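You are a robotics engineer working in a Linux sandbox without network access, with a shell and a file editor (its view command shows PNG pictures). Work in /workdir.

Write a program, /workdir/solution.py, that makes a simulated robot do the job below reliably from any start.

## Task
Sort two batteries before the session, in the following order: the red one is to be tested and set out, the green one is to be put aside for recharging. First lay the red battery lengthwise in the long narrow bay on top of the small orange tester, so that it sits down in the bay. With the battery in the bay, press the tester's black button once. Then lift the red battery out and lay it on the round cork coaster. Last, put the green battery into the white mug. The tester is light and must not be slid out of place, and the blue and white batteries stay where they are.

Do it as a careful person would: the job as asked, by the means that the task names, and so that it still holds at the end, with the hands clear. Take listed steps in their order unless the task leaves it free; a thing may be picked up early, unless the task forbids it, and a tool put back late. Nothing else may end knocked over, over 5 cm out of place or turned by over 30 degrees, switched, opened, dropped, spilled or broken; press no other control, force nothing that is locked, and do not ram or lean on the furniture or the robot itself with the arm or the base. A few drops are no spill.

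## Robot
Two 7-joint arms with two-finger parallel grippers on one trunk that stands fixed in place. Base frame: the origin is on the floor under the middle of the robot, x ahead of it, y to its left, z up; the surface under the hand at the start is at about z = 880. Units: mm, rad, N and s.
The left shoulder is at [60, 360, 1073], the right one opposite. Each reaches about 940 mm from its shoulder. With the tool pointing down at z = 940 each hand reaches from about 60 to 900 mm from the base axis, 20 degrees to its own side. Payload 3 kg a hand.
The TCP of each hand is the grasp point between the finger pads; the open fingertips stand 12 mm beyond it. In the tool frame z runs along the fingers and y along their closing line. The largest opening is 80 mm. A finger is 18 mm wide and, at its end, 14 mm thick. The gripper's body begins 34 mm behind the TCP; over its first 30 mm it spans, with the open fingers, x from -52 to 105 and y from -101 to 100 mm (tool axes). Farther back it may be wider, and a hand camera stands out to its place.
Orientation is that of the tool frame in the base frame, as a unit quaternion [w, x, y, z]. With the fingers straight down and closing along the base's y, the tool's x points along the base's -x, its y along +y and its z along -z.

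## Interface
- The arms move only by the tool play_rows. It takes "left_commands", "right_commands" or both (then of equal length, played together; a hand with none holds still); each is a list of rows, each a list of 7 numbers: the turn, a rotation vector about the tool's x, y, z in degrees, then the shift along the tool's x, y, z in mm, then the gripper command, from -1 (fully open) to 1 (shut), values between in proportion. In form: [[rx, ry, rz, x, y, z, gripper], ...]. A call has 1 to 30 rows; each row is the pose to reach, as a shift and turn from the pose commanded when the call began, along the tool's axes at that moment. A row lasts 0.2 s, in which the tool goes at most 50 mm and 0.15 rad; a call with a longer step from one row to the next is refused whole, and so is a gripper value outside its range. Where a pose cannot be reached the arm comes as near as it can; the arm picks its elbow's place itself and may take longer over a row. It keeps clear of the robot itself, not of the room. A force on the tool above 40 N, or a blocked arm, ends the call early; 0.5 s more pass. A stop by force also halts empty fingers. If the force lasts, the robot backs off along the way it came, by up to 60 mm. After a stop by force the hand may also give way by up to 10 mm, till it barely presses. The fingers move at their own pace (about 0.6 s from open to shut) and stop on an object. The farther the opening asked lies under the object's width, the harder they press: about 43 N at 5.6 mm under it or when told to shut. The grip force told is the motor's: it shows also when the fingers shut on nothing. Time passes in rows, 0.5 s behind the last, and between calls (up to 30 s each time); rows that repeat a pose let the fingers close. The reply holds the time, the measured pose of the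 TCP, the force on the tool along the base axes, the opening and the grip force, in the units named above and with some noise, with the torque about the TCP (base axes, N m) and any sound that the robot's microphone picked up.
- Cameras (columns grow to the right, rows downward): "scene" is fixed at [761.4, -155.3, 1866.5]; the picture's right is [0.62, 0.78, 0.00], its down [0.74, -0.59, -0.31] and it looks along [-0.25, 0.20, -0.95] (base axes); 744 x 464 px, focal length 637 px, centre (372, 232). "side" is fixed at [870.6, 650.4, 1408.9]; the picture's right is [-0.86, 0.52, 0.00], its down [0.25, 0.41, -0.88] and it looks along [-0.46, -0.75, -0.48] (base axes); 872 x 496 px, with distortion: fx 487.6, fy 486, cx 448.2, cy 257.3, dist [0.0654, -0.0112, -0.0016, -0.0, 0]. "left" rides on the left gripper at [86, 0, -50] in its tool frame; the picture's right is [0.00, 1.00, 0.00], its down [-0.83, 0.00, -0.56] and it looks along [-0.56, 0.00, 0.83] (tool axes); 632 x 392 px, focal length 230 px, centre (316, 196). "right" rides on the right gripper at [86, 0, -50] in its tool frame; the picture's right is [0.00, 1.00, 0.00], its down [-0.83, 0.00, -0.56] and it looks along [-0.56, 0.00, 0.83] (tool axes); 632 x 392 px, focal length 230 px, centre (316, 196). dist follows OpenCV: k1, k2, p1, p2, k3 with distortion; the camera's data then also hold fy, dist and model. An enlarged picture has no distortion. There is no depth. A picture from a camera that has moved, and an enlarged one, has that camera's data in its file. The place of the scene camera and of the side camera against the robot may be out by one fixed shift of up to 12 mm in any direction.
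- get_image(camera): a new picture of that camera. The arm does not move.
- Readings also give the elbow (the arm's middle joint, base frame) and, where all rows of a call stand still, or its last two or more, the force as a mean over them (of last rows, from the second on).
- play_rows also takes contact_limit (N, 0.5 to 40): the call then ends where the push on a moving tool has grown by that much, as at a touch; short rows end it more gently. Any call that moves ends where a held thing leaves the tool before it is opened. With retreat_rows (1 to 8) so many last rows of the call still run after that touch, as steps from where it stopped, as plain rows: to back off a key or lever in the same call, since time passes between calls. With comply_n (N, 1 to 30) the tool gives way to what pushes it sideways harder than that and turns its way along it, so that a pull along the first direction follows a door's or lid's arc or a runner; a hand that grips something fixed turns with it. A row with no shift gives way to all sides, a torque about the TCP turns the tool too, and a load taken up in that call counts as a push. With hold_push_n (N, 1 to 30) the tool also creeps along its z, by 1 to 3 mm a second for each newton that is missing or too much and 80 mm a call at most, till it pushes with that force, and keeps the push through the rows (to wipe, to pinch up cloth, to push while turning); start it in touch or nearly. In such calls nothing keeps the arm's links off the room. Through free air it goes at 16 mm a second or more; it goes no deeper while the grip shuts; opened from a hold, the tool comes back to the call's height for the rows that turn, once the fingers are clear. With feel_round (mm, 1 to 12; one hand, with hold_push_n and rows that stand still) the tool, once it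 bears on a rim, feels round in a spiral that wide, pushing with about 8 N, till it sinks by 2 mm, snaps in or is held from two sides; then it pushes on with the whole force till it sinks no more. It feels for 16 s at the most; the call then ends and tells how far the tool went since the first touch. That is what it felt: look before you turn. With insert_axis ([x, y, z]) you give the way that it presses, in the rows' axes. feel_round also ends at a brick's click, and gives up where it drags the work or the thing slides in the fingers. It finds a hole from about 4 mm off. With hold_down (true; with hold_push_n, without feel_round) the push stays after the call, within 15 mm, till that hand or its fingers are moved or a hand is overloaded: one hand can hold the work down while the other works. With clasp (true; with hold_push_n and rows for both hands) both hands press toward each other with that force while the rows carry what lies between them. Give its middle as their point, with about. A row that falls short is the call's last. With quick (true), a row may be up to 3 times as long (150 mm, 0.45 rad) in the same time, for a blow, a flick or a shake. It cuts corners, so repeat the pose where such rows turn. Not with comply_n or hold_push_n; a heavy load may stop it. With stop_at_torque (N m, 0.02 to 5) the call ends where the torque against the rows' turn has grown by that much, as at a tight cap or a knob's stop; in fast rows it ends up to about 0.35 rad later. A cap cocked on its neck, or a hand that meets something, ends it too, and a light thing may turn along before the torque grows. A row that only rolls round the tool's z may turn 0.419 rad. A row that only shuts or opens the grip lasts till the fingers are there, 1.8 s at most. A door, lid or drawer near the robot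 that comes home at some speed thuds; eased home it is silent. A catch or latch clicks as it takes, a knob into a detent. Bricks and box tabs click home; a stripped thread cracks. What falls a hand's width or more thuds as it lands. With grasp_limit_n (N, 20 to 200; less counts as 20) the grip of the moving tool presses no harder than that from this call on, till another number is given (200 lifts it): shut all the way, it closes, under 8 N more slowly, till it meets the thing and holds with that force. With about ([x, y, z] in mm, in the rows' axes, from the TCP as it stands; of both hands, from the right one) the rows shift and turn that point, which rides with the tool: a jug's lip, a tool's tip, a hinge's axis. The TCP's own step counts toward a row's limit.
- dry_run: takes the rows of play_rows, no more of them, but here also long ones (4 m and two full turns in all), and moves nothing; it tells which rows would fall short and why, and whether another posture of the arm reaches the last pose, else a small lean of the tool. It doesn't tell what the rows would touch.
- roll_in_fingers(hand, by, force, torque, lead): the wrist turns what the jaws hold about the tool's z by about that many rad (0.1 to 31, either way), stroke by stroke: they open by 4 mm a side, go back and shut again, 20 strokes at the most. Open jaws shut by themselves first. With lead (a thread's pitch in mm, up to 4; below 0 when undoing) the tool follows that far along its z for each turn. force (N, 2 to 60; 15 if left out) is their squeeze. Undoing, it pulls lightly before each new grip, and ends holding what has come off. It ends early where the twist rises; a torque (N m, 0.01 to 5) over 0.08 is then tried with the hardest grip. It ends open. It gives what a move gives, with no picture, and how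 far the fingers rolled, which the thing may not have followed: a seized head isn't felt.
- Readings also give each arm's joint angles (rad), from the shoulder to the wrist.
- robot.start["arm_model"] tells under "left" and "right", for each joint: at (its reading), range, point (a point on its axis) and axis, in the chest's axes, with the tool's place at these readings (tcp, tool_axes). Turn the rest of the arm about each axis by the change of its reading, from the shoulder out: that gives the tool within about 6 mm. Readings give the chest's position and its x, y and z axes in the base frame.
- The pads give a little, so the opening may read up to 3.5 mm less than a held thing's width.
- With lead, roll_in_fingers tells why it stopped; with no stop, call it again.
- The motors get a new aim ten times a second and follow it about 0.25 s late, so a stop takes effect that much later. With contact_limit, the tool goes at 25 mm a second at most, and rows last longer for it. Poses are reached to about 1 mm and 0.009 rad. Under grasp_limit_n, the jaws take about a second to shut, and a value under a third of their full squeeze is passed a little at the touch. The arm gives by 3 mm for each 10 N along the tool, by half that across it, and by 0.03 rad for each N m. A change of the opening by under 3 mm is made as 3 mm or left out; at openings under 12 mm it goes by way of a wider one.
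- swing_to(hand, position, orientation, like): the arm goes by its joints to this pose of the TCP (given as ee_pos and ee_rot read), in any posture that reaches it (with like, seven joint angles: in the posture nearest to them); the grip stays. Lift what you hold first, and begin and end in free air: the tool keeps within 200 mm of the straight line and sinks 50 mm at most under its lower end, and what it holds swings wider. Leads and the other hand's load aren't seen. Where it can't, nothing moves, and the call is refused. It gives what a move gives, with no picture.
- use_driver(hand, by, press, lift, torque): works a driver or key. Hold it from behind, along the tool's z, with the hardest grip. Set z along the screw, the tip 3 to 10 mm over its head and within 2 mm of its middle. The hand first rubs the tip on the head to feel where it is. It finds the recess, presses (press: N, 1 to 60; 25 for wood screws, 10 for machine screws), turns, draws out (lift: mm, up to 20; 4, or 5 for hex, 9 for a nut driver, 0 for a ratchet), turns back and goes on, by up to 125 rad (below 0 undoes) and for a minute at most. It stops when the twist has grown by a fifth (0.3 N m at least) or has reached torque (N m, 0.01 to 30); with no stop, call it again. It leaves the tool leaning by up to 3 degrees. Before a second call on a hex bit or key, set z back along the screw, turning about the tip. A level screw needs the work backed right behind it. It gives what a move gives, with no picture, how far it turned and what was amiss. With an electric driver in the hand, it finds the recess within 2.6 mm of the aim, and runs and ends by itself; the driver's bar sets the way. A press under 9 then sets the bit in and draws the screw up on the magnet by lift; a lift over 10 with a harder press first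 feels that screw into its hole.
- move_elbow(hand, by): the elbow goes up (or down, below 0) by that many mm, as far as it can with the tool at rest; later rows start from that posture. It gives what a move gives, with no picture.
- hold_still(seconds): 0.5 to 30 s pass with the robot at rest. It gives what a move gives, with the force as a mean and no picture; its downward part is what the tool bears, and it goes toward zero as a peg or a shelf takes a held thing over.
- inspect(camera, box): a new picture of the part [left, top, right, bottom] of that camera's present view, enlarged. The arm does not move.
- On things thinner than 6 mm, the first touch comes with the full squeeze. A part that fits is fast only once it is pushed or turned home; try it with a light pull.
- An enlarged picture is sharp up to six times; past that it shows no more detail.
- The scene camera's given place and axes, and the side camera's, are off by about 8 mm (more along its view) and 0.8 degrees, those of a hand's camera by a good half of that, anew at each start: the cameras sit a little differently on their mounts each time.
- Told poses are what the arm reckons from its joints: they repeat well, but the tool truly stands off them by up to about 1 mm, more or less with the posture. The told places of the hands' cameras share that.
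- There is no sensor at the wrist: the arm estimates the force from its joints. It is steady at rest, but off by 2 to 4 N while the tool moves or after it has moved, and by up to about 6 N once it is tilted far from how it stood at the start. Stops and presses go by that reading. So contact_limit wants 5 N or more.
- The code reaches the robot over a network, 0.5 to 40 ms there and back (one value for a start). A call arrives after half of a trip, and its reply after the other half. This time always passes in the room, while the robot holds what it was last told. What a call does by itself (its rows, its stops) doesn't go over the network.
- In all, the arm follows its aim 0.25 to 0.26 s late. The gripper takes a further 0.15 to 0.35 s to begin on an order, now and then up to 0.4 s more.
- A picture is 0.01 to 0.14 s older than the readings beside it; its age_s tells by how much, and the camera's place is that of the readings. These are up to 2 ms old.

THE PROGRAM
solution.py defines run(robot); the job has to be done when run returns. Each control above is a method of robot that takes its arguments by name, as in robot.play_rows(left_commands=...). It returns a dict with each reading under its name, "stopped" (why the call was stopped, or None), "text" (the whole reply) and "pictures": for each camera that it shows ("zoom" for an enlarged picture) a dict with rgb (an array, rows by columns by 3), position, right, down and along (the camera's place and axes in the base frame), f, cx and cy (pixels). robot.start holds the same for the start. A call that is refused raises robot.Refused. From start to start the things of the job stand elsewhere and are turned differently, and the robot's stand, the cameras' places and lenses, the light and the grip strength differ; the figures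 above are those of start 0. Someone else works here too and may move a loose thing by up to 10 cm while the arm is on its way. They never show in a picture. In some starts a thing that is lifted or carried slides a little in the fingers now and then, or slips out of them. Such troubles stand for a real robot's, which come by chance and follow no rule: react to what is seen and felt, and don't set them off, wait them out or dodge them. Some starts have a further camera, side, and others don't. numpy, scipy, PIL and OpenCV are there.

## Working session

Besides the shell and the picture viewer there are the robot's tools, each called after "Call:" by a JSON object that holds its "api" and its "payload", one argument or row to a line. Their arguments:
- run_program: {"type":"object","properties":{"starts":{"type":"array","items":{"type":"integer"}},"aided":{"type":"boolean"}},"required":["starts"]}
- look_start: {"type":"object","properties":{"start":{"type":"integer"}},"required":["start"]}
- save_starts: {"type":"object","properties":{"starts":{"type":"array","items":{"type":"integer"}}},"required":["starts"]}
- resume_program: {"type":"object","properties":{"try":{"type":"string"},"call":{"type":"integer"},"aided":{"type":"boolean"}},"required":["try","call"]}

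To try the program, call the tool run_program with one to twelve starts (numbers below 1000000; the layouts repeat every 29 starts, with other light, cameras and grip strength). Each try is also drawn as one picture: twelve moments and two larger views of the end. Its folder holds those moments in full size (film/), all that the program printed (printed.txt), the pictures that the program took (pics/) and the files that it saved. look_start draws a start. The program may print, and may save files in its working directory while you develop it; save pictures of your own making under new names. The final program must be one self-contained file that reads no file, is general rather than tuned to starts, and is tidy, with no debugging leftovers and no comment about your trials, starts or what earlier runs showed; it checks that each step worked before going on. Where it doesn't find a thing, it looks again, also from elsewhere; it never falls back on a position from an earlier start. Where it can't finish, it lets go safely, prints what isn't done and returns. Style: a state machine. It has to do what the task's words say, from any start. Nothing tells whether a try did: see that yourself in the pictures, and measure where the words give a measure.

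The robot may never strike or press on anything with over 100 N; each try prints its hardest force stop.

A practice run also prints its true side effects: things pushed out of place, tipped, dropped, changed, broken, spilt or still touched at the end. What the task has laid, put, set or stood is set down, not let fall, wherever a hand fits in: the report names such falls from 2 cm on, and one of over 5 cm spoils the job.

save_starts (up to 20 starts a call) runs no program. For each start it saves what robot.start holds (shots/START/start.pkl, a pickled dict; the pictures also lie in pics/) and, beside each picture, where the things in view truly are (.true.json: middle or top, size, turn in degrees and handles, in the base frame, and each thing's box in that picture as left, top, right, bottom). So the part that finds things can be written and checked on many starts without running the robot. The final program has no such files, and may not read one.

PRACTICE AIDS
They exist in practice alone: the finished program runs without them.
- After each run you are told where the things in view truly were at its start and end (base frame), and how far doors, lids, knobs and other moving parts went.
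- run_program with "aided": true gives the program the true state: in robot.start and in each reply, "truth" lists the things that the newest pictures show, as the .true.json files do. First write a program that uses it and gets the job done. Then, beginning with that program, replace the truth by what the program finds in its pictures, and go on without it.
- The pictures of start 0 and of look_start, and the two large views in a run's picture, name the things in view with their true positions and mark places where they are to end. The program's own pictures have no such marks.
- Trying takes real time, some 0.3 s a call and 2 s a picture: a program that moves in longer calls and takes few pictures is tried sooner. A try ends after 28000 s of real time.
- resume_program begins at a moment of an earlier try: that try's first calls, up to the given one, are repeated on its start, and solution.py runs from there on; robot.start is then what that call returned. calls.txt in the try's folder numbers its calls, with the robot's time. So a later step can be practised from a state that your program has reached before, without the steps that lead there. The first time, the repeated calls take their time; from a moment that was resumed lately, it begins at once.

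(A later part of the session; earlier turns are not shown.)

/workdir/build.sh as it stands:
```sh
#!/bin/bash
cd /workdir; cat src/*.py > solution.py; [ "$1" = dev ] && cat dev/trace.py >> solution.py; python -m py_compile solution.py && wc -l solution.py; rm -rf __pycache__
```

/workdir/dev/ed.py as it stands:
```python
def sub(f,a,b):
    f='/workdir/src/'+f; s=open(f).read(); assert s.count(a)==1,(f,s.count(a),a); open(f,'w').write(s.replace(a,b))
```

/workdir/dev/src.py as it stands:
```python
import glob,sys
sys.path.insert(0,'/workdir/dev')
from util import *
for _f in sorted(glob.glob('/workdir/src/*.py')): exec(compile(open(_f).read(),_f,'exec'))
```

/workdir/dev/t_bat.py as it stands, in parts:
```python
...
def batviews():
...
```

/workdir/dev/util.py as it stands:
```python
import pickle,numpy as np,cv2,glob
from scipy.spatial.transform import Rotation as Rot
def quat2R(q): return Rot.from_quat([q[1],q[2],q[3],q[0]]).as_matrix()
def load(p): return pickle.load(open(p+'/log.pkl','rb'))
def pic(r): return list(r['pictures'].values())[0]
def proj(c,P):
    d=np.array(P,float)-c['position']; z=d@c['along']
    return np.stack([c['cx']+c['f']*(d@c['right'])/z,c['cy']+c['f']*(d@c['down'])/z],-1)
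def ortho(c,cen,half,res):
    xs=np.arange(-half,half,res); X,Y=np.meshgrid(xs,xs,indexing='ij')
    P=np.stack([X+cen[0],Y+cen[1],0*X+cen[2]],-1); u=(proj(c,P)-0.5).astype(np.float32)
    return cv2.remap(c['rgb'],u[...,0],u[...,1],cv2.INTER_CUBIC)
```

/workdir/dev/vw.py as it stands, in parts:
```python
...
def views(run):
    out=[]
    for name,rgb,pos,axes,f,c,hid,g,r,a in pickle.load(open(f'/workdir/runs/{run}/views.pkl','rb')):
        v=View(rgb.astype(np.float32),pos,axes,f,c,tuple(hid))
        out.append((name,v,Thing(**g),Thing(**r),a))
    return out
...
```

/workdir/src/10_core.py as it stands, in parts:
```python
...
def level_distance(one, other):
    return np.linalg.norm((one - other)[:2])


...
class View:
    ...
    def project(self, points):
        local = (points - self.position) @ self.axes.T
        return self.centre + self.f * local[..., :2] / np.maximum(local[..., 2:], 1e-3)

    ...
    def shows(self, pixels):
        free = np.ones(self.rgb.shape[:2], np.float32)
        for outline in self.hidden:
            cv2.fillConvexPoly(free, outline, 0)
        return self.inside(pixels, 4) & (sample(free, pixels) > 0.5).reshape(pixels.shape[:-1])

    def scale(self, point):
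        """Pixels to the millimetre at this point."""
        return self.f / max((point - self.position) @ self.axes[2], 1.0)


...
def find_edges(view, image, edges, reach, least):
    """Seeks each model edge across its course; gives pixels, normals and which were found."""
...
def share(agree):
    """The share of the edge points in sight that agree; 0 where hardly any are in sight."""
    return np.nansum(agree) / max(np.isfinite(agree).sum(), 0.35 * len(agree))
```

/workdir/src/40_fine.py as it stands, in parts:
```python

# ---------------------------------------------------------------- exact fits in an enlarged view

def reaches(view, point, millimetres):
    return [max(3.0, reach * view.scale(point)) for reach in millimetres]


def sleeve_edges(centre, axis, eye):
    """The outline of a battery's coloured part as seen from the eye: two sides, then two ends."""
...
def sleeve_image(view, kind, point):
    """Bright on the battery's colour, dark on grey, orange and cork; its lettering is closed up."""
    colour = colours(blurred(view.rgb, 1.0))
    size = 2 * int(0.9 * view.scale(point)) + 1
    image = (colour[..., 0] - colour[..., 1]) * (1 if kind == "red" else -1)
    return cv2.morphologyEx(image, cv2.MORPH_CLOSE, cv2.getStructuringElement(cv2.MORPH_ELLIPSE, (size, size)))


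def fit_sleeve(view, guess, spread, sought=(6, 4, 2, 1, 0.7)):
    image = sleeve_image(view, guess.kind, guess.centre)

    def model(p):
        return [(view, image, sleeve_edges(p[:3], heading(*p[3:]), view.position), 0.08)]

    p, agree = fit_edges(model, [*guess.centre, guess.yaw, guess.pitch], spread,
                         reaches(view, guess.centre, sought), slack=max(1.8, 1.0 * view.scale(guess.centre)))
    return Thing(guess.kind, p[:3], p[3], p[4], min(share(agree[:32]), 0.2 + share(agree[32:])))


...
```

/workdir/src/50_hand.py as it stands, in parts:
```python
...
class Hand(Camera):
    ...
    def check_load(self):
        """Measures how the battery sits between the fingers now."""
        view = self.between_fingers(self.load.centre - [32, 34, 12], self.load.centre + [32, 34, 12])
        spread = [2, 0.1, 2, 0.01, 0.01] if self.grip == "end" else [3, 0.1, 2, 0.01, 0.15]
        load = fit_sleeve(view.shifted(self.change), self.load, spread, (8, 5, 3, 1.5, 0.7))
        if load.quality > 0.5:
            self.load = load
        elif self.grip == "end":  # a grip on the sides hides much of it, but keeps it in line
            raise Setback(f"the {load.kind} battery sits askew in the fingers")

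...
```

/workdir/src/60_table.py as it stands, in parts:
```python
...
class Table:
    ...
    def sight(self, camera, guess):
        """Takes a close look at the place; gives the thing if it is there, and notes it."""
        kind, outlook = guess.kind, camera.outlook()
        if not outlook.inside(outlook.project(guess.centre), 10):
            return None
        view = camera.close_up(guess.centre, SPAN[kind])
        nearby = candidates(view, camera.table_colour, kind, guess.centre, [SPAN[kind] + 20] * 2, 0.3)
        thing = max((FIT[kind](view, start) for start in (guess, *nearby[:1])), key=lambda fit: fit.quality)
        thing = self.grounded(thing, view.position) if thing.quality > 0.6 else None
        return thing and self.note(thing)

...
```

View /workdir/dev/m.png

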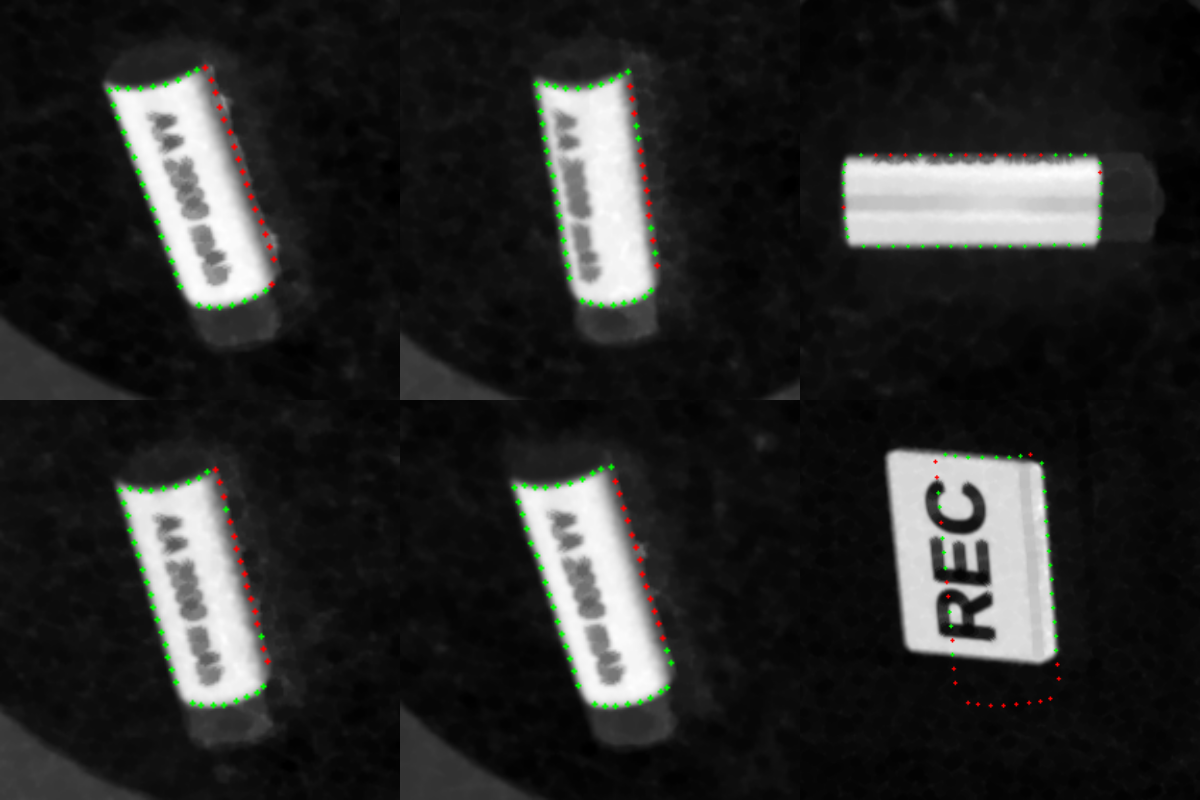

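```bash
cd /workdir/dev && cat > t_q.py <<'EOF'
from t_bat import *
import src
B=batviews(); rows=[]
for run,i,v,g,r,T in B:
    where='start' if level_distance(r.centre,T[r.kind][0])<30 else 'coaster' if level_distance(r.centre,T['coaster'][0])<40 else 'bay' if level_distance(r.centre,T['tester'][0])<50 else 'else'
    im=sleeve_image(v,r.kind,r.centre); E=sleeve_edges(r.centre,r.axis,v.position)
    seen,n,found=find_edges(v,im,E,max(3,0.7*v.scale(r.centre)),0.08)
    off=((v.project(E[:,0])-seen)*n).sum(1)
    ag=np.where(v.shows(v.project(E[:,0])),found&(abs(off)<max(1.8,v.scale(r.centre))),np.nan)
    rows.append((run,i,r.kind,where,r.quality,share(ag[:32]),share(ag[32:]),r.centre))
import collections
H=collections.Counter((w,round(s*5)/5,round(e*5)/5) for *_,w,q,s,e,c in rows)
for w in ('start','coaster','bay','else'):
    print(w); 
    for s in np.arange(0,1.01,.2): print('  sides %.1f'%s,[H[w,round(s*5)/5,round(e*5)/5] for e in np.arange(0,1.01,.2)])
for x in rows:
    if x[3]=='else' and x[5]>.3: print(x[:4],np.round(x[4:7],2),x[7].round())
for x in rows:
    if x[3]!='else' and x[4]>.6 and x[6]<.65: print(x[:4],np.round(x[4:7],2),x[7].round())
EOF
python t_q.py
```

```text
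start
  sides 0.0 [2, 1, 0, 0, 0, 0]
  sides 0.2 [1, 1, 2, 0, 0, 0]
  sides 0.4 [1, 0, 0, 0, 0, 0]
  sides 0.6 [0, 0, 0, 0, 0, 0]
  sides 0.8 [0, 1, 0, 0, 2, 29]
  sides 1.0 [0, 1, 0, 0, 9, 371]
coaster
  sides 0.0 [0, 0, 0, 0, 0, 0]
  sides 0.2 [0, 0, 3, 0, 0, 0]
  sides 0.4 [1, 2, 2, 0, 0, 4]
  sides 0.6 [0, 0, 0, 0, 3, 34]
  sides 0.8 [1, 1, 0, 1, 2, 45]
  sides 1.0 [0, 0, 0, 0, 1, 48]
bay
  sides 0.0 [0, 0, 0, 0, 0, 0]
  sides 0.2 [0, 0, 0, 0, 0, 0]
  sides 0.4 [0, 0, 0, 0, 0, 0]
  sides 0.6 [0, 0, 0, 0, 0, 0]
  sides 0.8 [0, 0, 0, 0, 0, 5]
  sides 1.0 [0, 0, 0, 0, 1, 56]
else
  sides 0.0 [0, 0, 0, 0, 0, 0]
  sides 0.2 [0, 0, 1, 0, 0, 0]
  sides 0.4 [1, 1, 1, 0, 0, 0]
  sides 0.6 [0, 6, 1, 0, 1, 0]
  sides 0.8 [2, 9, 0, 0, 0, 0]
  sides 1.0 [0, 0, 0, 0, 1, 11]
('009_start0', 48, 'green', 'else') [0.94 1.   0.94] [606.  68. 888.]
('009_start0', 49, 'green', 'else') [1.   0.97 0.94] [606.  68. 888.]
('009_start0', 50, 'green', 'else') [0.97 0.97 1.  ] [606.  68. 889.]
('009_start0', 51, 'green', 'else') [1. 1. 1.] [606.  68. 889.]
('009_start3', 62, 'green', 'else') [0.94 0.94 1.  ] [ 557. -148.  889.]
('009_start3', 63, 'green', 'else') [1.   0.94 1.  ] [ 557. -148.  889.]
('009_start3', 66, 'green', 'else') [1.   0.94 1.  ] [ 557. -148.  889.]
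('009_start3', 67, 'green', 'else') [0.84 0.97 1.  ] [ 557. -148.  889.]
('009_start4', 12, 'red', 'else') [0.39 0.75 0.25] [ 892. -182.  896.]
('009_start4', 13, 'red', 'else') [0.39 0.62 0.19] [ 894. -186.  894.]
('009_start4', 15, 'red', 'else') [0.2  0.31 0.  ] [531. 341. 888.]
('009_start4', 16, 'red', 'else') [0.38 0.38 0.44] [ 855. -162.  887.]
('009_start5', 49, 'green', 'else') [0.97 1.   0.88] [ 610. -198.  889.]
('009_start5', 50, 'green', 'else') [0.94 0.97 0.94] [ 610. -197.  888.]
('009_start5', 53, 'green', 'else') [1. 1. 1.] [ 610. -197.  888.]
('009_start5', 54, 'green', 'else') [0.97 1.   1.  ] [ 610. -197.  888.]
('012_start11', 58, 'red', 'else') [0.64 0.69 0.44] [ 891. -173.  866.]
('012_start11', 59, 'red', 'else') [0.57 0.57 0.75] [ 836. -212.  949.]
('012_start11', 64, 'red', 'else') [0.26 0.72 0.06] [ 903. -247.  886.]
('012_start11', 65, 'red', 'else') [0.32 0.69 0.12] [ 905. -244.  885.]
('013_start15', 12, 'red', 'else') [0.39 0.75 0.19] [ 878. -201.  903.]
('013_start15', 13, 'red', 'else') [0.45 0.75 0.25] [ 878. -201.  903.]
('013_start21', 8, 'red', 'else') [0.2  0.69 0.19] [ 891. -284.  892.]
('013_start21', 9, 'red', 'else') [0.39 0.69 0.25] [ 895. -287.  889.]
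('013_start26', 56, 'red', 'else') [0.39 0.75 0.19] [ 877. -137.  905.]
('013_start26', 57, 'red', 'else') [0.45 0.75 0.25] [ 877. -137.  904.]
('014_start21', 8, 'red', 'else') [0.26 0.75 0.06] [ 893. -280.  890.]
('014_start21', 9, 'red', 'else') [0.45 0.72 0.25] [ 895. -288.  888.]
('014_start27', 60, 'red', 'else') [0.45 0.59 0.25] [ 897. -245.  889.]
('014_start27', 61, 'red', 'else') [0.2  0.72 0.12] [ 901. -241.  886.]
('014_start27', 62, 'red', 'else') [0.39 0.41 0.19] [ 902. -179.  882.]
('014_start27', 63, 'red', 'else') [0.51 0.69 0.19] [ 862. -191.  917.]
('014_start55', 54, 'red', 'else') [0.39 0.72 0.25] [ 876. -137.  905.]
('014_start55', 55, 'red', 'else') [0.45 0.75 0.25] [ 876. -137.  904.]
('009_start4', 62, 'red', 'coaster') [0.78 0.75 0.62] [777. 152. 880.]
```

```bash
cd /workdir/dev && cat > t_q2.py <<'EOF'
from vw import *
import os,glob,collections
H=collections.Counter()
for d in sorted(glob.glob('/workdir/runs/01*_start*')):
    if not os.path.exists(d+'/views.pkl'): continue
    for i,(name,v,g,r,a) in enumerate(views(d.split('/')[-1])):
        if name!='fit_sleeve': continue
        im=sleeve_image(v,r.kind,r.centre); E=sleeve_edges(r.centre,r.axis,v.position)
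        seen,n,found=find_edges(v,im,E,max(3,0.7*v.scale(r.centre)),0.08)
        off=((v.project(E[:,0])-seen)*n).sum(1)
        ag=np.where(v.shows(v.project(E[:,0])),found&(abs(off)<max(1.8,v.scale(r.centre))),np.nan)
        H['end' if a[0][4]<.1 else 'side',round(share(ag[:32])*5),round(share(ag[32:])*5)]+=1
for w in ('end','side'):
    print(w)
    for s in range(6): print('  sides',s/5,[H[w,s,e] for e in range(6)])
EOF
python t_q2.py
```

```text
end
  sides 0.0 [0, 0, 0, 0, 0, 0]
  sides 0.2 [0, 0, 0, 0, 0, 0]
  sides 0.4 [0, 0, 0, 0, 0, 0]
  sides 0.6 [0, 0, 0, 0, 1, 1]
  sides 0.8 [0, 0, 0, 0, 4, 30]
  sides 1.0 [0, 0, 0, 0, 2, 62]
side
  sides 0.0 [0, 0, 0, 0, 0, 0]
  sides 0.2 [0, 0, 0, 0, 0, 0]
  sides 0.4 [0, 0, 0, 0, 0, 1]
  sides 0.6 [0, 0, 0, 0, 0, 25]
  sides 0.8 [0, 0, 0, 0, 0, 25]
  sides 1.0 [0, 0, 0, 0, 0, 1]
```

```bash
cd /workdir/dev && python - <<'EOF'
from ed import sub
sub('40_fine.py','min(share(agree[:32]), 0.2 + share(agree[32:])))','min(0.2 + share(agree[:32]), 0.1 + share(agree[32:])))')
sub('50_hand.py','if load.quality > 0.5:','if load.quality > FAIR_FIT:')
sub('60_table.py','thing.quality > 0.6 else','thing.quality > FAIR_FIT else')
sub('40_fine.py','''# ---------------------------------------------------------------- exact fits in an enlarged view
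''','''# ---------------------------------------------------------------- exact fits in an enlarged view

FAIR_FIT = 0.6  # the quality from which a fit is believed

''')
EOF
cd /workdir && ./build.sh dev
```

```text
1405 solution.py
```

Call:
{"api": "run_program", "payload": {
  "starts": [21,50,79,56,30,31]
}}

```text
start 21: the program ran to its end; ended at 179 s after 125 calls; force stops 0; side effects: none; picture: runs/015_start21/film.png
truly, at the start (base frame, mm): rechargeable battery middle [712.0, 98.0, 887.0], turned -16.0 degrees; battery tester's bay top [558.0, 10.0, 896.0], turned -90.0 degrees; battery test button middle [542.0, -36.0, 906.0], slid to -0.0 (shut 0.0, open 2.0); coaster middle [578.0, 416.0, 883.0], turned 172.0 degrees; rechargeable battery middle [520.0, -340.0, 887.0], turned 117.0 degrees; mug middle [538.0, -256.0, 927.0], turned -174.0 degrees; battery tester middle [558.0, -20.0, 892.0], turned -90.0 degrees
truly, at the end (base frame, mm): rechargeable battery middle [578.0, 408.0, 893.0], turned -90.0 degrees; battery tester's bay top [558.0, 10.0, 896.0], turned -90.0 degrees; battery test button middle [542.0, -36.0, 906.0], slid to -0.0 (shut 0.0, open 2.0); coaster middle [578.0, 416.0, 883.0], turned 172.0 degrees; rechargeable battery middle [557.0, -251.0, 894.0], turned 150.0 degrees; mug middle [538.0, -256.0, 927.0], turned -174.0 degrees; elbow mat middle [538.0, 658.0, 883.0], turned 0.0 degrees
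truly, parts that move: battery test button slides from 0 (shut) to 2 (open) mm: -0 at the start, -0 to 2 on the way, -0 at the end; recorder's red button slides from 0 (shut) to 2 (open) mm: -0 at the start, -0 to -0 on the way, -0 at the end; recorder's grey button slides from 0 (shut) to 2 (open) mm: -0 at the start, -0 to -0 on the way, -0 at the end; recorder power switch slides from 0 (shut) to 12 (open) mm: 0 at the start, 0 to 0 on the way, 0 at the end; metronome switch slides from 0 (shut) to 12 (open) mm: 0 at the start, 0 to 0 on the way, 0 at the end; tempo knob turns from 0 (shut) to 270 (open) degrees: -0 at the start, -0 to -0 on the way, -0 at the end; b seven piano key turns from 0 (shut) to 3 (open) degrees: -0 at the start, -0 to -0 on the way, -0 at the end; a seven piano key turns from 0 (shut) to 3 (open) degrees: -0 at the start, -0 to -0 on the way, -0 at the end
All done.

start 50: the program ran to its end; ended at 175 s after 119 calls; force stops 0; side effects: none; picture: runs/015_start50/film.png
truly, at the start (base frame, mm): rechargeable battery middle [712.0, 98.0, 887.0], turned -16.0 degrees; battery tester's bay top [558.0, 10.0, 896.0], turned -90.0 degrees; battery test button middle [542.0, -36.0, 906.0], slid to -0.0 (shut 0.0, open 2.0); coaster middle [578.0, 416.0, 883.0], turned 172.0 degrees; rechargeable battery middle [520.0, -340.0, 887.0], turned 117.0 degrees; mug middle [538.0, -256.0, 927.0], turned -174.0 degrees; battery tester middle [558.0, -20.0, 892.0], turned -90.0 degrees
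truly, at the end (base frame, mm): rechargeable battery middle [578.0, 407.0, 893.0], turned -91.0 degrees; battery tester's bay top [558.0, 10.0, 896.0], turned -90.0 degrees; battery test button middle [542.0, -36.0, 906.0], slid to -0.0 (shut 0.0, open 2.0); coaster middle [578.0, 416.0, 883.0], turned 172.0 degrees; rechargeable battery middle [557.0, -253.0, 894.0], turned 150.0 degrees; mug middle [538.0, -256.0, 927.0], turned -174.0 degrees; elbow mat middle [538.0, 658.0, 883.0], turned 0.0 degrees
truly, parts that move: battery test button slides from 0 (shut) to 2 (open) mm: -0 at the start, -0 to 2 on the way, -0 at the end; recorder's red button slides from 0 (shut) to 2 (open) mm: -0 at the start, -0 to -0 on the way, -0 at the end; recorder's grey button slides from 0 (shut) to 2 (open) mm: -0 at the start, -0 to -0 on the way, -0 at the end; recorder power switch slides from 0 (shut) to 12 (open) mm: 0 at the start, 0 to 0 on the way, 0 at the end; metronome switch slides from 0 (shut) to 12 (open) mm: 0 at the start, 0 to 0 on the way, 0 at the end; tempo knob turns from 0 (shut) to 270 (open) degrees: -0 at the start, -0 to -0 on the way, -0 at the end; c eight piano key turns from 0 (shut) to 3 (open) degrees: -0 at the start, -0 to -0 on the way, -0 at the end; b seven piano key turns from 0 (shut) to 3 (open) degrees: -0 at the start, -0 to -0 on the way, -0 at the end
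All done.

start 79: the program ran to its end; ended at 230 s after 143 calls; force stops 0; side effects: none; picture: runs/015_start79/film.png
truly, at the start (base frame, mm): rechargeable battery middle [712.0, 98.0, 887.0], turned -16.0 degrees; battery tester's bay top [558.0, 10.0, 896.0], turned -90.0 degrees; battery test button middle [542.0, -36.0, 906.0], slid to -0.0 (shut 0.0, open 2.0); coaster middle [578.0, 416.0, 883.0], turned 172.0 degrees; rechargeable battery middle [520.0, -340.0, 887.0], turned 117.0 degrees; mug middle [538.0, -256.0, 927.0], turned -174.0 degrees; battery tester middle [558.0, -20.0, 892.0], turned -90.0 degrees
truly, at the end (base frame, mm): rechargeable battery middle [578.0, 417.0, 893.0], turned -90.0 degrees; battery tester's bay top [558.0, 10.0, 896.0], turned -90.0 degrees; battery test button middle [542.0, -36.0, 906.0], slid to -0.0 (shut 0.0, open 2.0); coaster middle [578.0, 416.0, 883.0], turned 172.0 degrees; rechargeable battery middle [520.0, -340.0, 887.0], turned 117.0 degrees; mug middle [591.0, -331.0, 927.0], turned -172.0 degrees; elbow mat middle [538.0, 658.0, 883.0], turned 0.0 degrees
truly, parts that move: battery test button slides from 0 (shut) to 2 (open) mm: -0 at the start, -0 to 2 on the way, -0 at the end; recorder's red button slides from 0 (shut) to 2 (open) mm: -0 at the start, -0 to -0 on the way, -0 at the end; recorder's grey button slides from 0 (shut) to 2 (open) mm: -0 at the start, -0 to -0 on the way, -0 at the end; recorder power switch slides from 0 (shut) to 12 (open) mm: 0 at the start, 0 to 0 on the way, 0 at the end; metronome switch slides from 0 (shut) to 12 (open) mm: 0 at the start, 0 to 0 on the way, 0 at the end; tempo knob turns from 0 (shut) to 270 (open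) degrees: -0 at the start, -0 to -0 on the way, -0 at the end; c eight piano key turns from 0 (shut) to 3 (open) degrees: -0 at the start, -0 to -0 on the way, -0 at the end; b seven piano key turns from 0 (shut) to 3 (open) degrees: -0 at the start, -0 to -0 on the way, -0 at the end
take: the fingers do not get down beside the battery
take: there is no room or reach for the hand
take: there is no room or reach for the hand
take: there is no room or reach for the hand
take: there is no room or reach for the hand
take: there is no room or reach for the hand
take: there is no room or reach for the hand
take: there is no room or reach for the hand
take: there is no room or reach for the hand
Not done: put the green battery into the mug

start 56: the program ran to its end; ended at 177 s after 123 calls; force stops 0; side effects: none; picture: runs/015_start56/film.png
truly, at the start (base frame, mm): rechargeable battery middle [650.0, 175.0, 887.0], turned 25.0 degrees; battery tester's bay top [630.0, 101.0, 896.0], turned -90.0 degrees; battery test button middle [614.0, 55.0, 906.0], slid to -0.0 (shut 0.0, open 2.0); coaster middle [632.0, 301.0, 883.0], turned 79.0 degrees; rechargeable battery middle [592.0, -69.0, 887.0], turned 8.0 degrees; mug middle [585.0, -272.0, 927.0], turned -171.0 degrees; battery tester middle [630.0, 71.0, 892.0], turned -90.0 degrees
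truly, at the end (base frame, mm): rechargeable battery middle [633.0, 311.0, 893.0], turned -90.0 degrees; battery tester's bay top [631.0, 101.0, 896.0], turned -90.0 degrees; battery test button middle [615.0, 55.0, 906.0], slid to -0.0 (shut 0.0, open 2.0); coaster middle [632.0, 301.0, 883.0], turned 79.0 degrees; rechargeable battery middle [603.0, -268.0, 894.0], turned 15.0 degrees; mug middle [585.0, -272.0, 927.0], turned -171.0 degrees
truly, parts that move: battery test button slides from 0 (shut) to 2 (open) mm: -0 at the start, -0 to 2 on the way, -0 at the end; recorder's grey button slides from 0 (shut) to 2 (open) mm: -0 at the start, -0 to -0 on the way, -0 at the end; recorder's red button slides from 0 (shut) to 2 (open) mm: -0 at the start, -0 to -0 on the way, -0 at the end; recorder power switch slides from 0 (shut) to 12 (open) mm: 0 at the start, 0 to 0 on the way, 0 at the end; tempo knob turns from 0 (shut) to 270 (open) degrees: -0 at the start, -0 to -0 on the way, -0 at the end; metronome switch slides from 0 (shut) to 12 (open) mm: 0 at the start, 0 to 0 on the way, 0 at the end; c eight piano key turns from 0 (shut) to 3 (open) degrees: -0 at the start, -0 to -0 on the way, -0 at the end
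All done.

start 30: the program ran to its end; ended at 181 s after 121 calls; force stops 0; side effects: none; picture: runs/015_start30/film.png
truly, at the start (base frame, mm): rechargeable battery middle [749.0, 31.0, 887.0], turned 156.0 degrees; battery tester's bay top [630.0, 148.0, 896.0], turned -90.0 degrees; battery test button middle [614.0, 102.0, 906.0], slid to -0.0 (shut 0.0, open 2.0); coaster middle [705.0, 260.0, 883.0], turned -163.0 degrees; rechargeable battery middle [526.0, -266.0, 887.0], turned -37.0 degrees; mug middle [693.0, -300.0, 927.0], turned 50.0 degrees; recorder power switch middle [840.0, -256.0, 923.0], slid to 0.0 (shut 0.0, open 12.0); memory card middle [829.0, -356.0, 902.0], turned -76.0 degrees; recorder's grey button middle [853.0, -187.0, 920.0], slid to -0.0 (shut 0.0, open 2.0); battery tester middle [630.0, 118.0, 892.0], turned -90.0 degrees; memory card middle [840.0, -400.0, 902.0], turned -76.0 degrees; card stand middle [840.0, -400.0, 889.0], turned -76.0 degrees; recorder's red button middle [858.0, -142.0, 920.0], slid to -0.0 (shut 0.0, open 2.0); memory card middle [851.0, -444.0, 902.0], turned -76.0 degrees; desk recorder middle [904.0, -203.0, 899.0], turned -96.0 degrees
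truly, at the end (base frame, mm): rechargeable battery middle [704.0, 251.0, 893.0], turned -91.0 degrees; battery tester's bay top [630.0, 148.0, 896.0], turned -90.0 degrees; battery test button middle [614.0, 102.0, 906.0], slid to -0.0 (shut 0.0, open 2.0); coaster middle [705.0, 260.0, 883.0], turned -163.0 degrees; rechargeable battery middle [679.0, -316.0, 894.0], turned -30.0 degrees; mug middle [693.0, -300.0, 927.0], turned 50.0 degrees
truly, parts that move: battery test button slides from 0 (shut) to 2 (open) mm: -0 at the start, -0 to 2 on the way, -0 at the end; recorder power switch slides from 0 (shut) to 12 (open) mm: 0 at the start, 0 to 0 on the way, 0 at the end; recorder's grey button slides from 0 (shut) to 2 (open) mm: -0 at the start, -0 to -0 on the way, -0 at the end; recorder's red button slides from 0 (shut) to 2 (open) mm: -0 at the start, -0 to -0 on the way, -0 at the end; tempo knob turns from 0 (shut) to 270 (open) degrees: -0 at the start, -0 to -0 on the way, -0 at the end; metronome switch slides from 0 (shut) to 12 (open) mm: 0 at the start, 0 to 0 on the way, 0 at the end; lead test button slides from 0 (shut) to 2 (open) mm: -0 at the start, -0 to -0 on the way, -0 at the end
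check_grip: the red battery sits askew in the fingers
All done.

start 31: the program ran to its end; ended at 167 s after 117 calls; force stops 0; side effects: none; picture: runs/015_start31/film.png
truly, at the start (base frame, mm): rechargeable battery middle [625.0, 213.0, 887.0], turned -3.0 degrees; battery tester's bay top [581.0, 60.0, 896.0], turned -90.0 degrees; battery test button middle [565.0, 14.0, 906.0], slid to -0.0 (shut 0.0, open 2.0); coaster middle [625.0, 431.0, 883.0], turned 161.0 degrees; rechargeable battery middle [526.0, -205.0, 887.0], turned 159.0 degrees; mug middle [734.0, -235.0, 927.0], turned -125.0 degrees; battery tester middle [581.0, 30.0, 892.0], turned -90.0 degrees; metronome switch middle [836.0, -58.0, 915.0], slid to 0.0 (shut 0.0, open 12.0); recorder's red button middle [858.0, -192.0, 920.0], slid to -0.0 (shut 0.0, open 2.0); recorder's grey button middle [853.0, -237.0, 920.0], slid to -0.0 (shut 0.0, open 2.0)
truly, at the end (base frame, mm): rechargeable battery middle [625.0, 439.0, 893.0], turned -90.0 degrees; battery tester's bay top [581.0, 60.0, 896.0], turned -90.0 degrees; battery test button middle [565.0, 14.0, 906.0], slid to -0.0 (shut 0.0, open 2.0); coaster middle [625.0, 431.0, 883.0], turned 161.0 degrees; rechargeable battery middle [743.0, -221.0, 894.0], turned 165.0 degrees; mug middle [734.0, -235.0, 927.0], turned -125.0 degrees
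truly, parts that move: battery test button slides from 0 (shut) to 2 (open) mm: -0 at the start, -0 to 1.7 on the way, -0 at the end; metronome switch slides from 0 (shut) to 12 (open) mm: 0 at the start, 0 to 0 on the way, 0 at the end; recorder's red button slides from 0 (shut) to 2 (open) mm: -0 at the start, -0 to -0 on the way, -0 at the end; recorder's grey button slides from 0 (shut) to 2 (open) mm: -0 at the start, -0 to -0 on the way, -0 at the end; recorder power switch slides from 0 (shut) to 12 (open) mm: 0 at the start, 0 to 0 on the way, 0 at the end; tempo knob turns from 0 (shut) to 270 (open) degrees: -0 at the start, -0 to -0 on the way, -0 at the end; c eight piano key turns from 0 (shut) to 3 (open) degrees: -0 at the start, -0 to -0 on the way, -0 at the end; b seven piano key turns from 0 (shut) to 3 (open) degrees: -0 at the start, -0 to -0 on the way, -0 at the end
All done.
```

View /workdir/runs/015_start79/film.png

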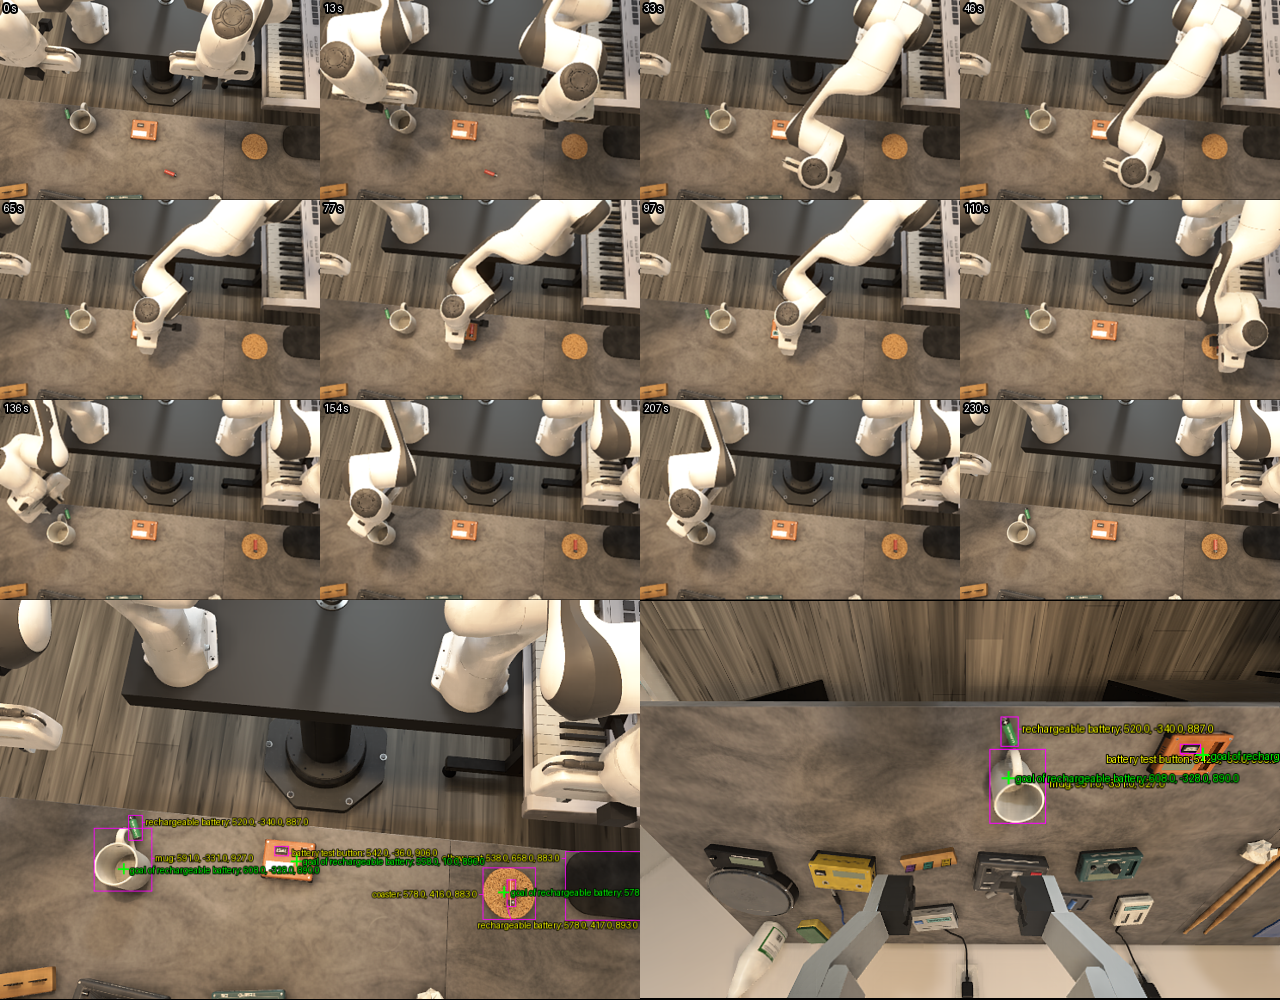

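```bash
cd /workdir && grep -n "== \|!!" runs/015_start79/trace.txt | head -40; awk '/== check_coaster/{p=1} p' runs/015_start79/trace.txt | cut -c1-230 | head -70; echo; grep -n -B6 -A14 "askew" runs/015_start30/trace.txt | cut -c1-200
```

```text
1:== survey t=0.0 cpu=1
32:== take t=22.2 cpu=5
51:== check_grip t=45.9 cpu=6
55:== seat t=45.9 cpu=6
73:== check_seat t=63.9 cpu=6
83:== press t=66.9 cpu=6
95:== take t=79.0 cpu=7
115:== check_grip t=99.0 cpu=12
119:== lay_on_coaster t=99.0 cpu=12
135:== check_coaster t=118.6 cpu=12
144:== take t=121.6 cpu=12
166:!! SETBACK take the fingers do not get down beside the battery
168:== look_again t=149.8 cpu=14
174:== take t=153.8 cpu=14
184:!! SETBACK take there is no room or reach for the hand
185:== look_again t=155.8 cpu=40
190:== take t=183.3 cpu=40
200:!! SETBACK take there is no room or reach for the hand
201:== look_again t=185.4 cpu=42
206:== take t=189.2 cpu=42
216:!! SETBACK take there is no room or reach for the hand
217:== look_again t=191.2 cpu=45
222:== take t=195.2 cpu=45
232:!! SETBACK take there is no room or reach for the hand
233:== look_again t=197.3 cpu=47
238:== take t=201.3 cpu=47
248:!! SETBACK take there is no room or reach for the hand
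249:== look_again t=203.3 cpu=50
254:== take t=207.4 cpu=50
264:!! SETBACK take there is no room or reach for the hand
265:== look_again t=209.6 cpu=52
270:== take t=213.5 cpu=53
280:!! SETBACK take there is no room or reach for the hand
281:== look_again t=215.6 cpu=55
286:== take t=219.5 cpu=55
296:!! SETBACK take there is no room or reach for the hand
297:== look_again t=221.5 cpu=57
302:== give_up t=225.4 cpu=57
== check_coaster t=118.6 cpu=12
   go left [577.5, 416.0, 960.5] yaw-90 t0.00 -> None @[577.4, 416.0, 960.7] yaw-90 t0.00 F[-0.2, 1.1, -0.1] w60.9  
   go left [577.2, 359.7, 1003.0] yaw-90 t0.30 -> None @[576.5, 359.9, 1003.1] yaw-90 t0.30 F[0.5, 2.7, -0.4] w60.9  
      fit 33 coaster[577.6, 416.5, 886.9] yaw0.0 p0.0 q0.98
      fit 34 coaster[577.6, 416.5, 886.9] yaw0.0 p0.0 q0.98
   sight  left coaster[577.3, 416.3, 886.5] yaw0.0 p0.0 q1.00 -> coaster[577.6, 416.5, 886.5] yaw0.0 p0.0 q0.98 
      fit 35 red[577.4, 416.9, 892.7] yaw-0.3 p-0.0 q1.10
      fit 36 red[577.4, 416.9, 892.5] yaw0.0 p-0.0 q1.04
   sight  left red[577.9, 416.3, 892.8] yaw0.0 p0.0 q0.00 -> red[577.4, 416.9, 893.5] yaw-0.3 p-0.0 q1.10 
== take t=121.6 cpu=12
   seated  green[519.7, -340.7, 887.5] yaw-153.5 p0.0 q1.10 -> False 
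      fit 37 green[518.9, -340.4, 888.9] yaw-153.4 p0.0 q1.10
      fit 38 green[518.9, -340.4, 888.9] yaw-153.4 p0.0 q1.10
   sight  right green[519.7, -340.7, 887.5] yaw-153.5 p0.0 q1.10 -> green[519.3, -340.1, 887.5] yaw-153.4 p0.0 q1.10 
   go left [480.0, 420.0, 1230.0] yaw0 t0.00 -> None @[481.4, 420.2, 1230.2] yaw0 t0.00 F[-0.5, 1.1, 0.6] w60.9  
   go right [612.1, -254.2, 1091.9] yaw0 t0.30 -> None @[613.4, -254.3, 1093.2] yaw-0 t0.29 F[-1.2, -1.7, -1.7] w80.0  
      fit 39 mug[555.5, -254.2, 975.9] yaw0.0 p0.0 q0.88 h[184, 188]
      fit 40 mug[555.5, -254.2, 975.9] yaw0.0 p0.0 q0.88 h[184, 188]
   sight  right mug[555.7, -254.5, 975.5] yaw0.0 p0.0 q0.91 h[0, 4, 8, 12, 16, 20, 24, 28, 32, 36, 40, 44, 48, 52, 56, 60, 64, 68, 72, 76, 80, 84, 88, 92, 96, 100, 104, 108, 112, 116, 120, 124, 128, 132, 136, 140, 144, 148, 152, 1
   taking  green[519.3, -340.1, 887.5] yaw-153.4 p0.0 q1.10 mug[555.6, -254.2, 975.5] yaw0.0 p0.0 q0.88 h[184, 188] -> plan(right [517.8, -342.3, 897.5] yaw55 t-0.30 side o44.0 touch=False c8.7) 
   open_to right 44.0 -> None @[613.4, -254.2, 1093.3] yaw-0 t0.29 F[-1.2, -1.6, -1.7] w44.0  
   go right [517.8, -342.3, 1021.9] yaw55 t-0.30 -> None @[518.0, -342.7, 1021.7] yaw55 t-0.30 F[-0.7, -0.3, -0.9] w44.0  
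   shift right [-0.0, -0.0, -86.24] 4.0 -> False @[518.7, -342.6, 935.8] yaw55 t-0.30 F[-0.5, -0.8, -0.3] w44.0  
      fit 41 green[520.1, -339.5, 887.1] yaw-153.4 p-0.1 q1.04
      fit 42 green[520.2, -339.5, 887.0] yaw-153.5 p-0.1 q1.04
   sight  right green[519.3, -340.1, 887.5] yaw-153.4 p0.0 q1.10 -> green[519.8, -340.0, 887.5] yaw-153.4 p-0.1 q1.04 
   taking  green[519.8, -340.0, 887.5] yaw-153.4 p-0.1 q1.04 mug[555.6, -254.2, 975.5] yaw0.0 p0.0 q0.88 h[184, 188] -> plan(right [518.3, -342.2, 897.5] yaw55 t-0.30 side o44.0 touch=False c6.1) 
   go right [518.3, -342.2, 935.8] yaw55 t-0.30 -> None @[517.5, -342.4, 935.7] yaw55 t-0.30 F[-0.3, -0.9, -0.9] w44.0  
   go right [518.3, -342.2, 935.7] yaw55 t-0.30 -> None @[518.2, -342.4, 935.5] yaw55 t-0.30 F[-0.5, 0.0, -0.8] w44.0  
   shift right [-0.0, -0.0, -38.04] 4.0 -> True @[518.7, -342.4, 905.6] yaw55 t-0.30 F[-1.4, 0.0, -1.9] w44.0 stopped in row 10 (right hand): the force on the tool changed by as much as was asked; the commanded pose now lies on th
   shift right [-0.0, -0.0, -8.14] 4.0 -> True @[518.8, -342.4, 905.7] yaw55 t-0.30 F[-3.1, 0.0, 0.2] w44.0 stopped in row 2 (right hand): the force on the tool changed by as much as was asked; the commanded pose now lies on the r
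!! SETBACK take the fingers do not get down beside the battery
   shift right [0.0, 0.0, 38.0] 6 -> False @[518.5, -342.2, 943.8] yaw55 t-0.30 F[-2.5, 2.5, -1.8] w44.0  
== look_again t=149.8 cpu=14
   go right [518.5, -342.2, 1022.0] yaw55 t-0.30 -> None @[518.9, -342.6, 1021.6] yaw55 t-0.30 F[-0.3, 1.9, -1.2] w44.0  
   go right [545.7, -294.6, 1073.9] yaw60 t0.30 -> None @[545.5, -294.3, 1073.8] yaw60 t0.30 F[-3.4, 0.8, -1.3] w44.0  
      fit 43 green[519.6, -340.5, 888.5] yaw-153.4 p0.0 q0.72
      fit 44 green[519.6, -340.4, 888.4] yaw-153.4 p0.0 q0.72
   sight  right green[519.8, -340.0, 887.5] yaw-153.4 p-0.1 q1.04 -> green[519.6, -340.4, 887.5] yaw-153.4 p0.0 q0.72 
== take t=153.8 cpu=14
   seated  green[519.6, -340.4, 887.5] yaw-153.4 p0.0 q0.72 -> False 
      fit 45 green[519.5, -340.5, 888.3] yaw-153.4 p0.0 q0.72
      fit 46 green[519.5, -340.5, 888.3] yaw-153.4 p0.0 q0.72
   sight  right green[519.6, -340.4, 887.5] yaw-153.4 p0.0 q0.72 -> green[519.6, -340.4, 887.5] yaw-153.4 p0.0 q0.72 
   go right [583.5, -205.2, 1091.9] yaw60 t0.30 -> None @[584.0, -205.4, 1092.1] yaw60 t0.30 F[-2.2, -2.2, -1.2] w44.0  
      fit 47 mug[556.3, -257.9, 974.6] yaw0.0 p0.0 q0.12 h[284, 288, 324]
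      fit 48 mug[607.5, -328.7, 976.5] yaw0.0 p0.0 q0.96 h[0, 4, 8, 12, 16, 20, 24, 28, 32, 36, 40, 44, 48, 52, 56, 60, 64, 68, 72, 76, 80, 84, 88, 92, 96, 100, 104, 108, 112, 116, 120, 124, 128, 132, 136, 140, 144, 148, 152, 156,
   sight  right mug[555.6, -254.2, 975.5] yaw0.0 p0.0 q0.88 h[184, 188] -> mug[607.9, -329.0, 975.5] yaw0.0 p0.0 q0.96 h[0, 4, 8, 12, 16, 20, 24, 28, 32, 36, 40, 44, 48, 52, 56, 60, 64, 68, 72, 76, 80, 84, 88, 92, 96, 100, 104, 10
   taking  green[519.6, -340.4, 887.5] yaw-153.4 p0.0 q0.72 mug[607.9, -329.0, 975.5] yaw0.0 p0.0 q0.96 h[0, 4, 8, 12, 16, 20, 24, 28, 32, 36, 40, 44, 48, 52, 56, 60, 64, 68, 72, 76, 80, 84, 88, 92, 96, 100, 104, 108, 112, 116, 12
!! SETBACK take there is no room or reach for the hand
== look_again t=155.8 cpu=40
   go right [545.4, -295.1, 1073.9] yaw60 t0.30 -> None @[545.2, -295.9, 1074.1] yaw60 t0.30 F[-2.8, 0.6, -1.1] w44.0  
      fit 49 green[519.5, -340.4, 888.4] yaw-153.5 p0.0 q0.72
      fit 50 green[519.5, -340.4, 888.4] yaw-153.5 p0.0 q0.72
   sight  right green[519.6, -340.4, 887.5] yaw-153.4 p0.0 q0.72 -> green[519.5, -340.4, 887.5] yaw-153.5 p0.0 q0.72 
== take t=183.3 cpu=40
   seated  green[519.5, -340.4, 887.5] yaw-153.5 p0.0 q0.72 -> False 
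      fit 51 green[519.4, -340.4, 888.3] yaw-153.5 p0.0 q0.72
      fit 52 green[519.4, -340.4, 888.3] yaw-153.5 p0.0 q0.72
   sight  right green[519.5, -340.4, 887.5] yaw-153.5 p0.0 q0.72 -> green[519.4, -340.3, 887.5] yaw-153.5 p0.0 q0.72 
   go right [635.8, -280.0, 1091.9] yaw60 t0.30 -> None @[635.7, -279.0, 1091.6] yaw60 t0.31 F[-3.1, -0.1, -1.2] w44.0  
      fit 53 mug[607.8, -328.8, 976.2] yaw0.0 p0.0 q0.88 h[188]
      fit 54 mug[607.8, -328.8, 976.2] yaw0.0 p0.0 q0.88 h[188]
   sight  right mug[607.9, -329.0, 975.5] yaw0.0 p0.0 q0.96 h[0, 4, 8, 12, 16, 20, 24, 28, 32, 36, 40, 44, 48, 52, 56, 60, 64, 68, 72, 76, 80, 84, 88, 92, 96, 100, 104, 108, 112, 116, 120, 124, 128, 132, 136, 140, 144, 148, 152, 1
   taking  green[519.4, -340.3, 887.5] yaw-153.5 p0.0 q0.72 mug[607.9, -328.7, 975.5] yaw0.0 p0.0 q0.88 h[188] -> None 
!! SETBACK take there is no room or reach for the hand
== look_again t=185.4 cpu=42
   go right [545.3, -295.0, 1073.9] yaw60 t0.30 -> None @[545.5, -295.2, 1074.3] yaw60 t0.30 F[-0.7, 0.5, 1.3] w44.0  
      fit 55 green[519.5, -340.6, 888.1] yaw-153.4 p0.0 q0.72
      fit 56 green[519.5, -340.6, 888.2] yaw-153.4 p0.0 q0.72

114-   shift left [0.0, 0.0, 0.7] 1 -> False @[629.7, 148.2, 916.5] yaw-90 t-0.01 F[-0.9, -2.2, 0.3] w66.1  
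115-   shift left [0.0, 0.0, 0.7] 1 -> False @[629.6, 148.0, 917.3] yaw-90 t-0.01 F[-1.1, -1.2, 1.0] w66.1  
116-   open_to left 0 -> None @[629.6, 147.7, 917.4] yaw-90 t0.00 F[-1.1, -0.4, 0.6] w49.0  
117-   shift left [0.0, 0.0, 38.0] 5 -> False @[628.7, 147.5, 955.6] yaw-90 t0.00 F[-0.2, -0.9, -1.6] w49.0  
118-== check_grip t=106.4 cpu=12
119-      fit 32 red[0.1, -0.2, 15.1] yaw89.4 p0.4 q0.57
120:!! SETBACK check_grip the red battery sits askew in the fingers
121-   shift left [0.0, 0.0, 38.0] 6 -> False @[628.9, 148.4, 994.0] yaw-90 t0.00 F[-1.1, -1.0, -2.0] w49.0  
122-== check_grip t=108.7 cpu=12
123-      fit 33 red[-0.4, -0.2, 14.2] yaw89.9 p-0.3 q1.07
124-   check_load left -> None red[-0.4, -0.2, 14.2] yaw89.9 p-0.3 q1.07
125-   placing  left red[-0.4, -0.2, 14.2] yaw89.9 p-0.3 q1.07 end coaster[705.9, 259.9, 886.3] yaw0.0 p0.0 q0.98 -> plan(left [706.1, 260.3, 907.5] yaw270 t0.00 end o59.0 touch=False c0.3) 
126-== lay_on_coaster t=108.7 cpu=12
127-   placing  left red[-0.4, -0.2, 14.2] yaw89.9 p-0.3 q1.07 end coaster[705.9, 259.9, 886.3] yaw0.0 p0.0 q0.98 -> plan(left [706.1, 260.3, 907.5] yaw270 t0.00 end o59.0 touch=False c0.3) 
128-   go left [706.1, 260.3, 960.3] yaw-90 t0.00 -> None @[706.9, 259.6, 959.5] yaw-90 t0.00 F[-1.9, -1.8, 1.5] w49.0  
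129-   shift left [-0.0, -0.0, -13.99] 4.0 -> False @[707.4, 259.5, 945.6] yaw-90 t0.00 F[-1.6, 0.3, 3.1] w49.0  
130-      fit 34 coaster[704.6, 259.2, 885.8] yaw0.0 p0.0 q0.98
131-      fit 35 coaster[704.5, 259.3, 885.8] yaw0.0 p0.0 q1.00
132-   sight  left coaster[705.9, 259.9, 886.3] yaw0.0 p0.0 q0.98 -> coaster[704.6, 259.7, 886.3] yaw0.0 p0.0 q1.00 
133-      fit 36 red[-0.6, -0.3, 14.2] yaw89.7 p-0.0 q1.04
134-   check_load left -> None red[-0.6, -0.3, 14.2] yaw89.7 p-0.0 q1.04
```

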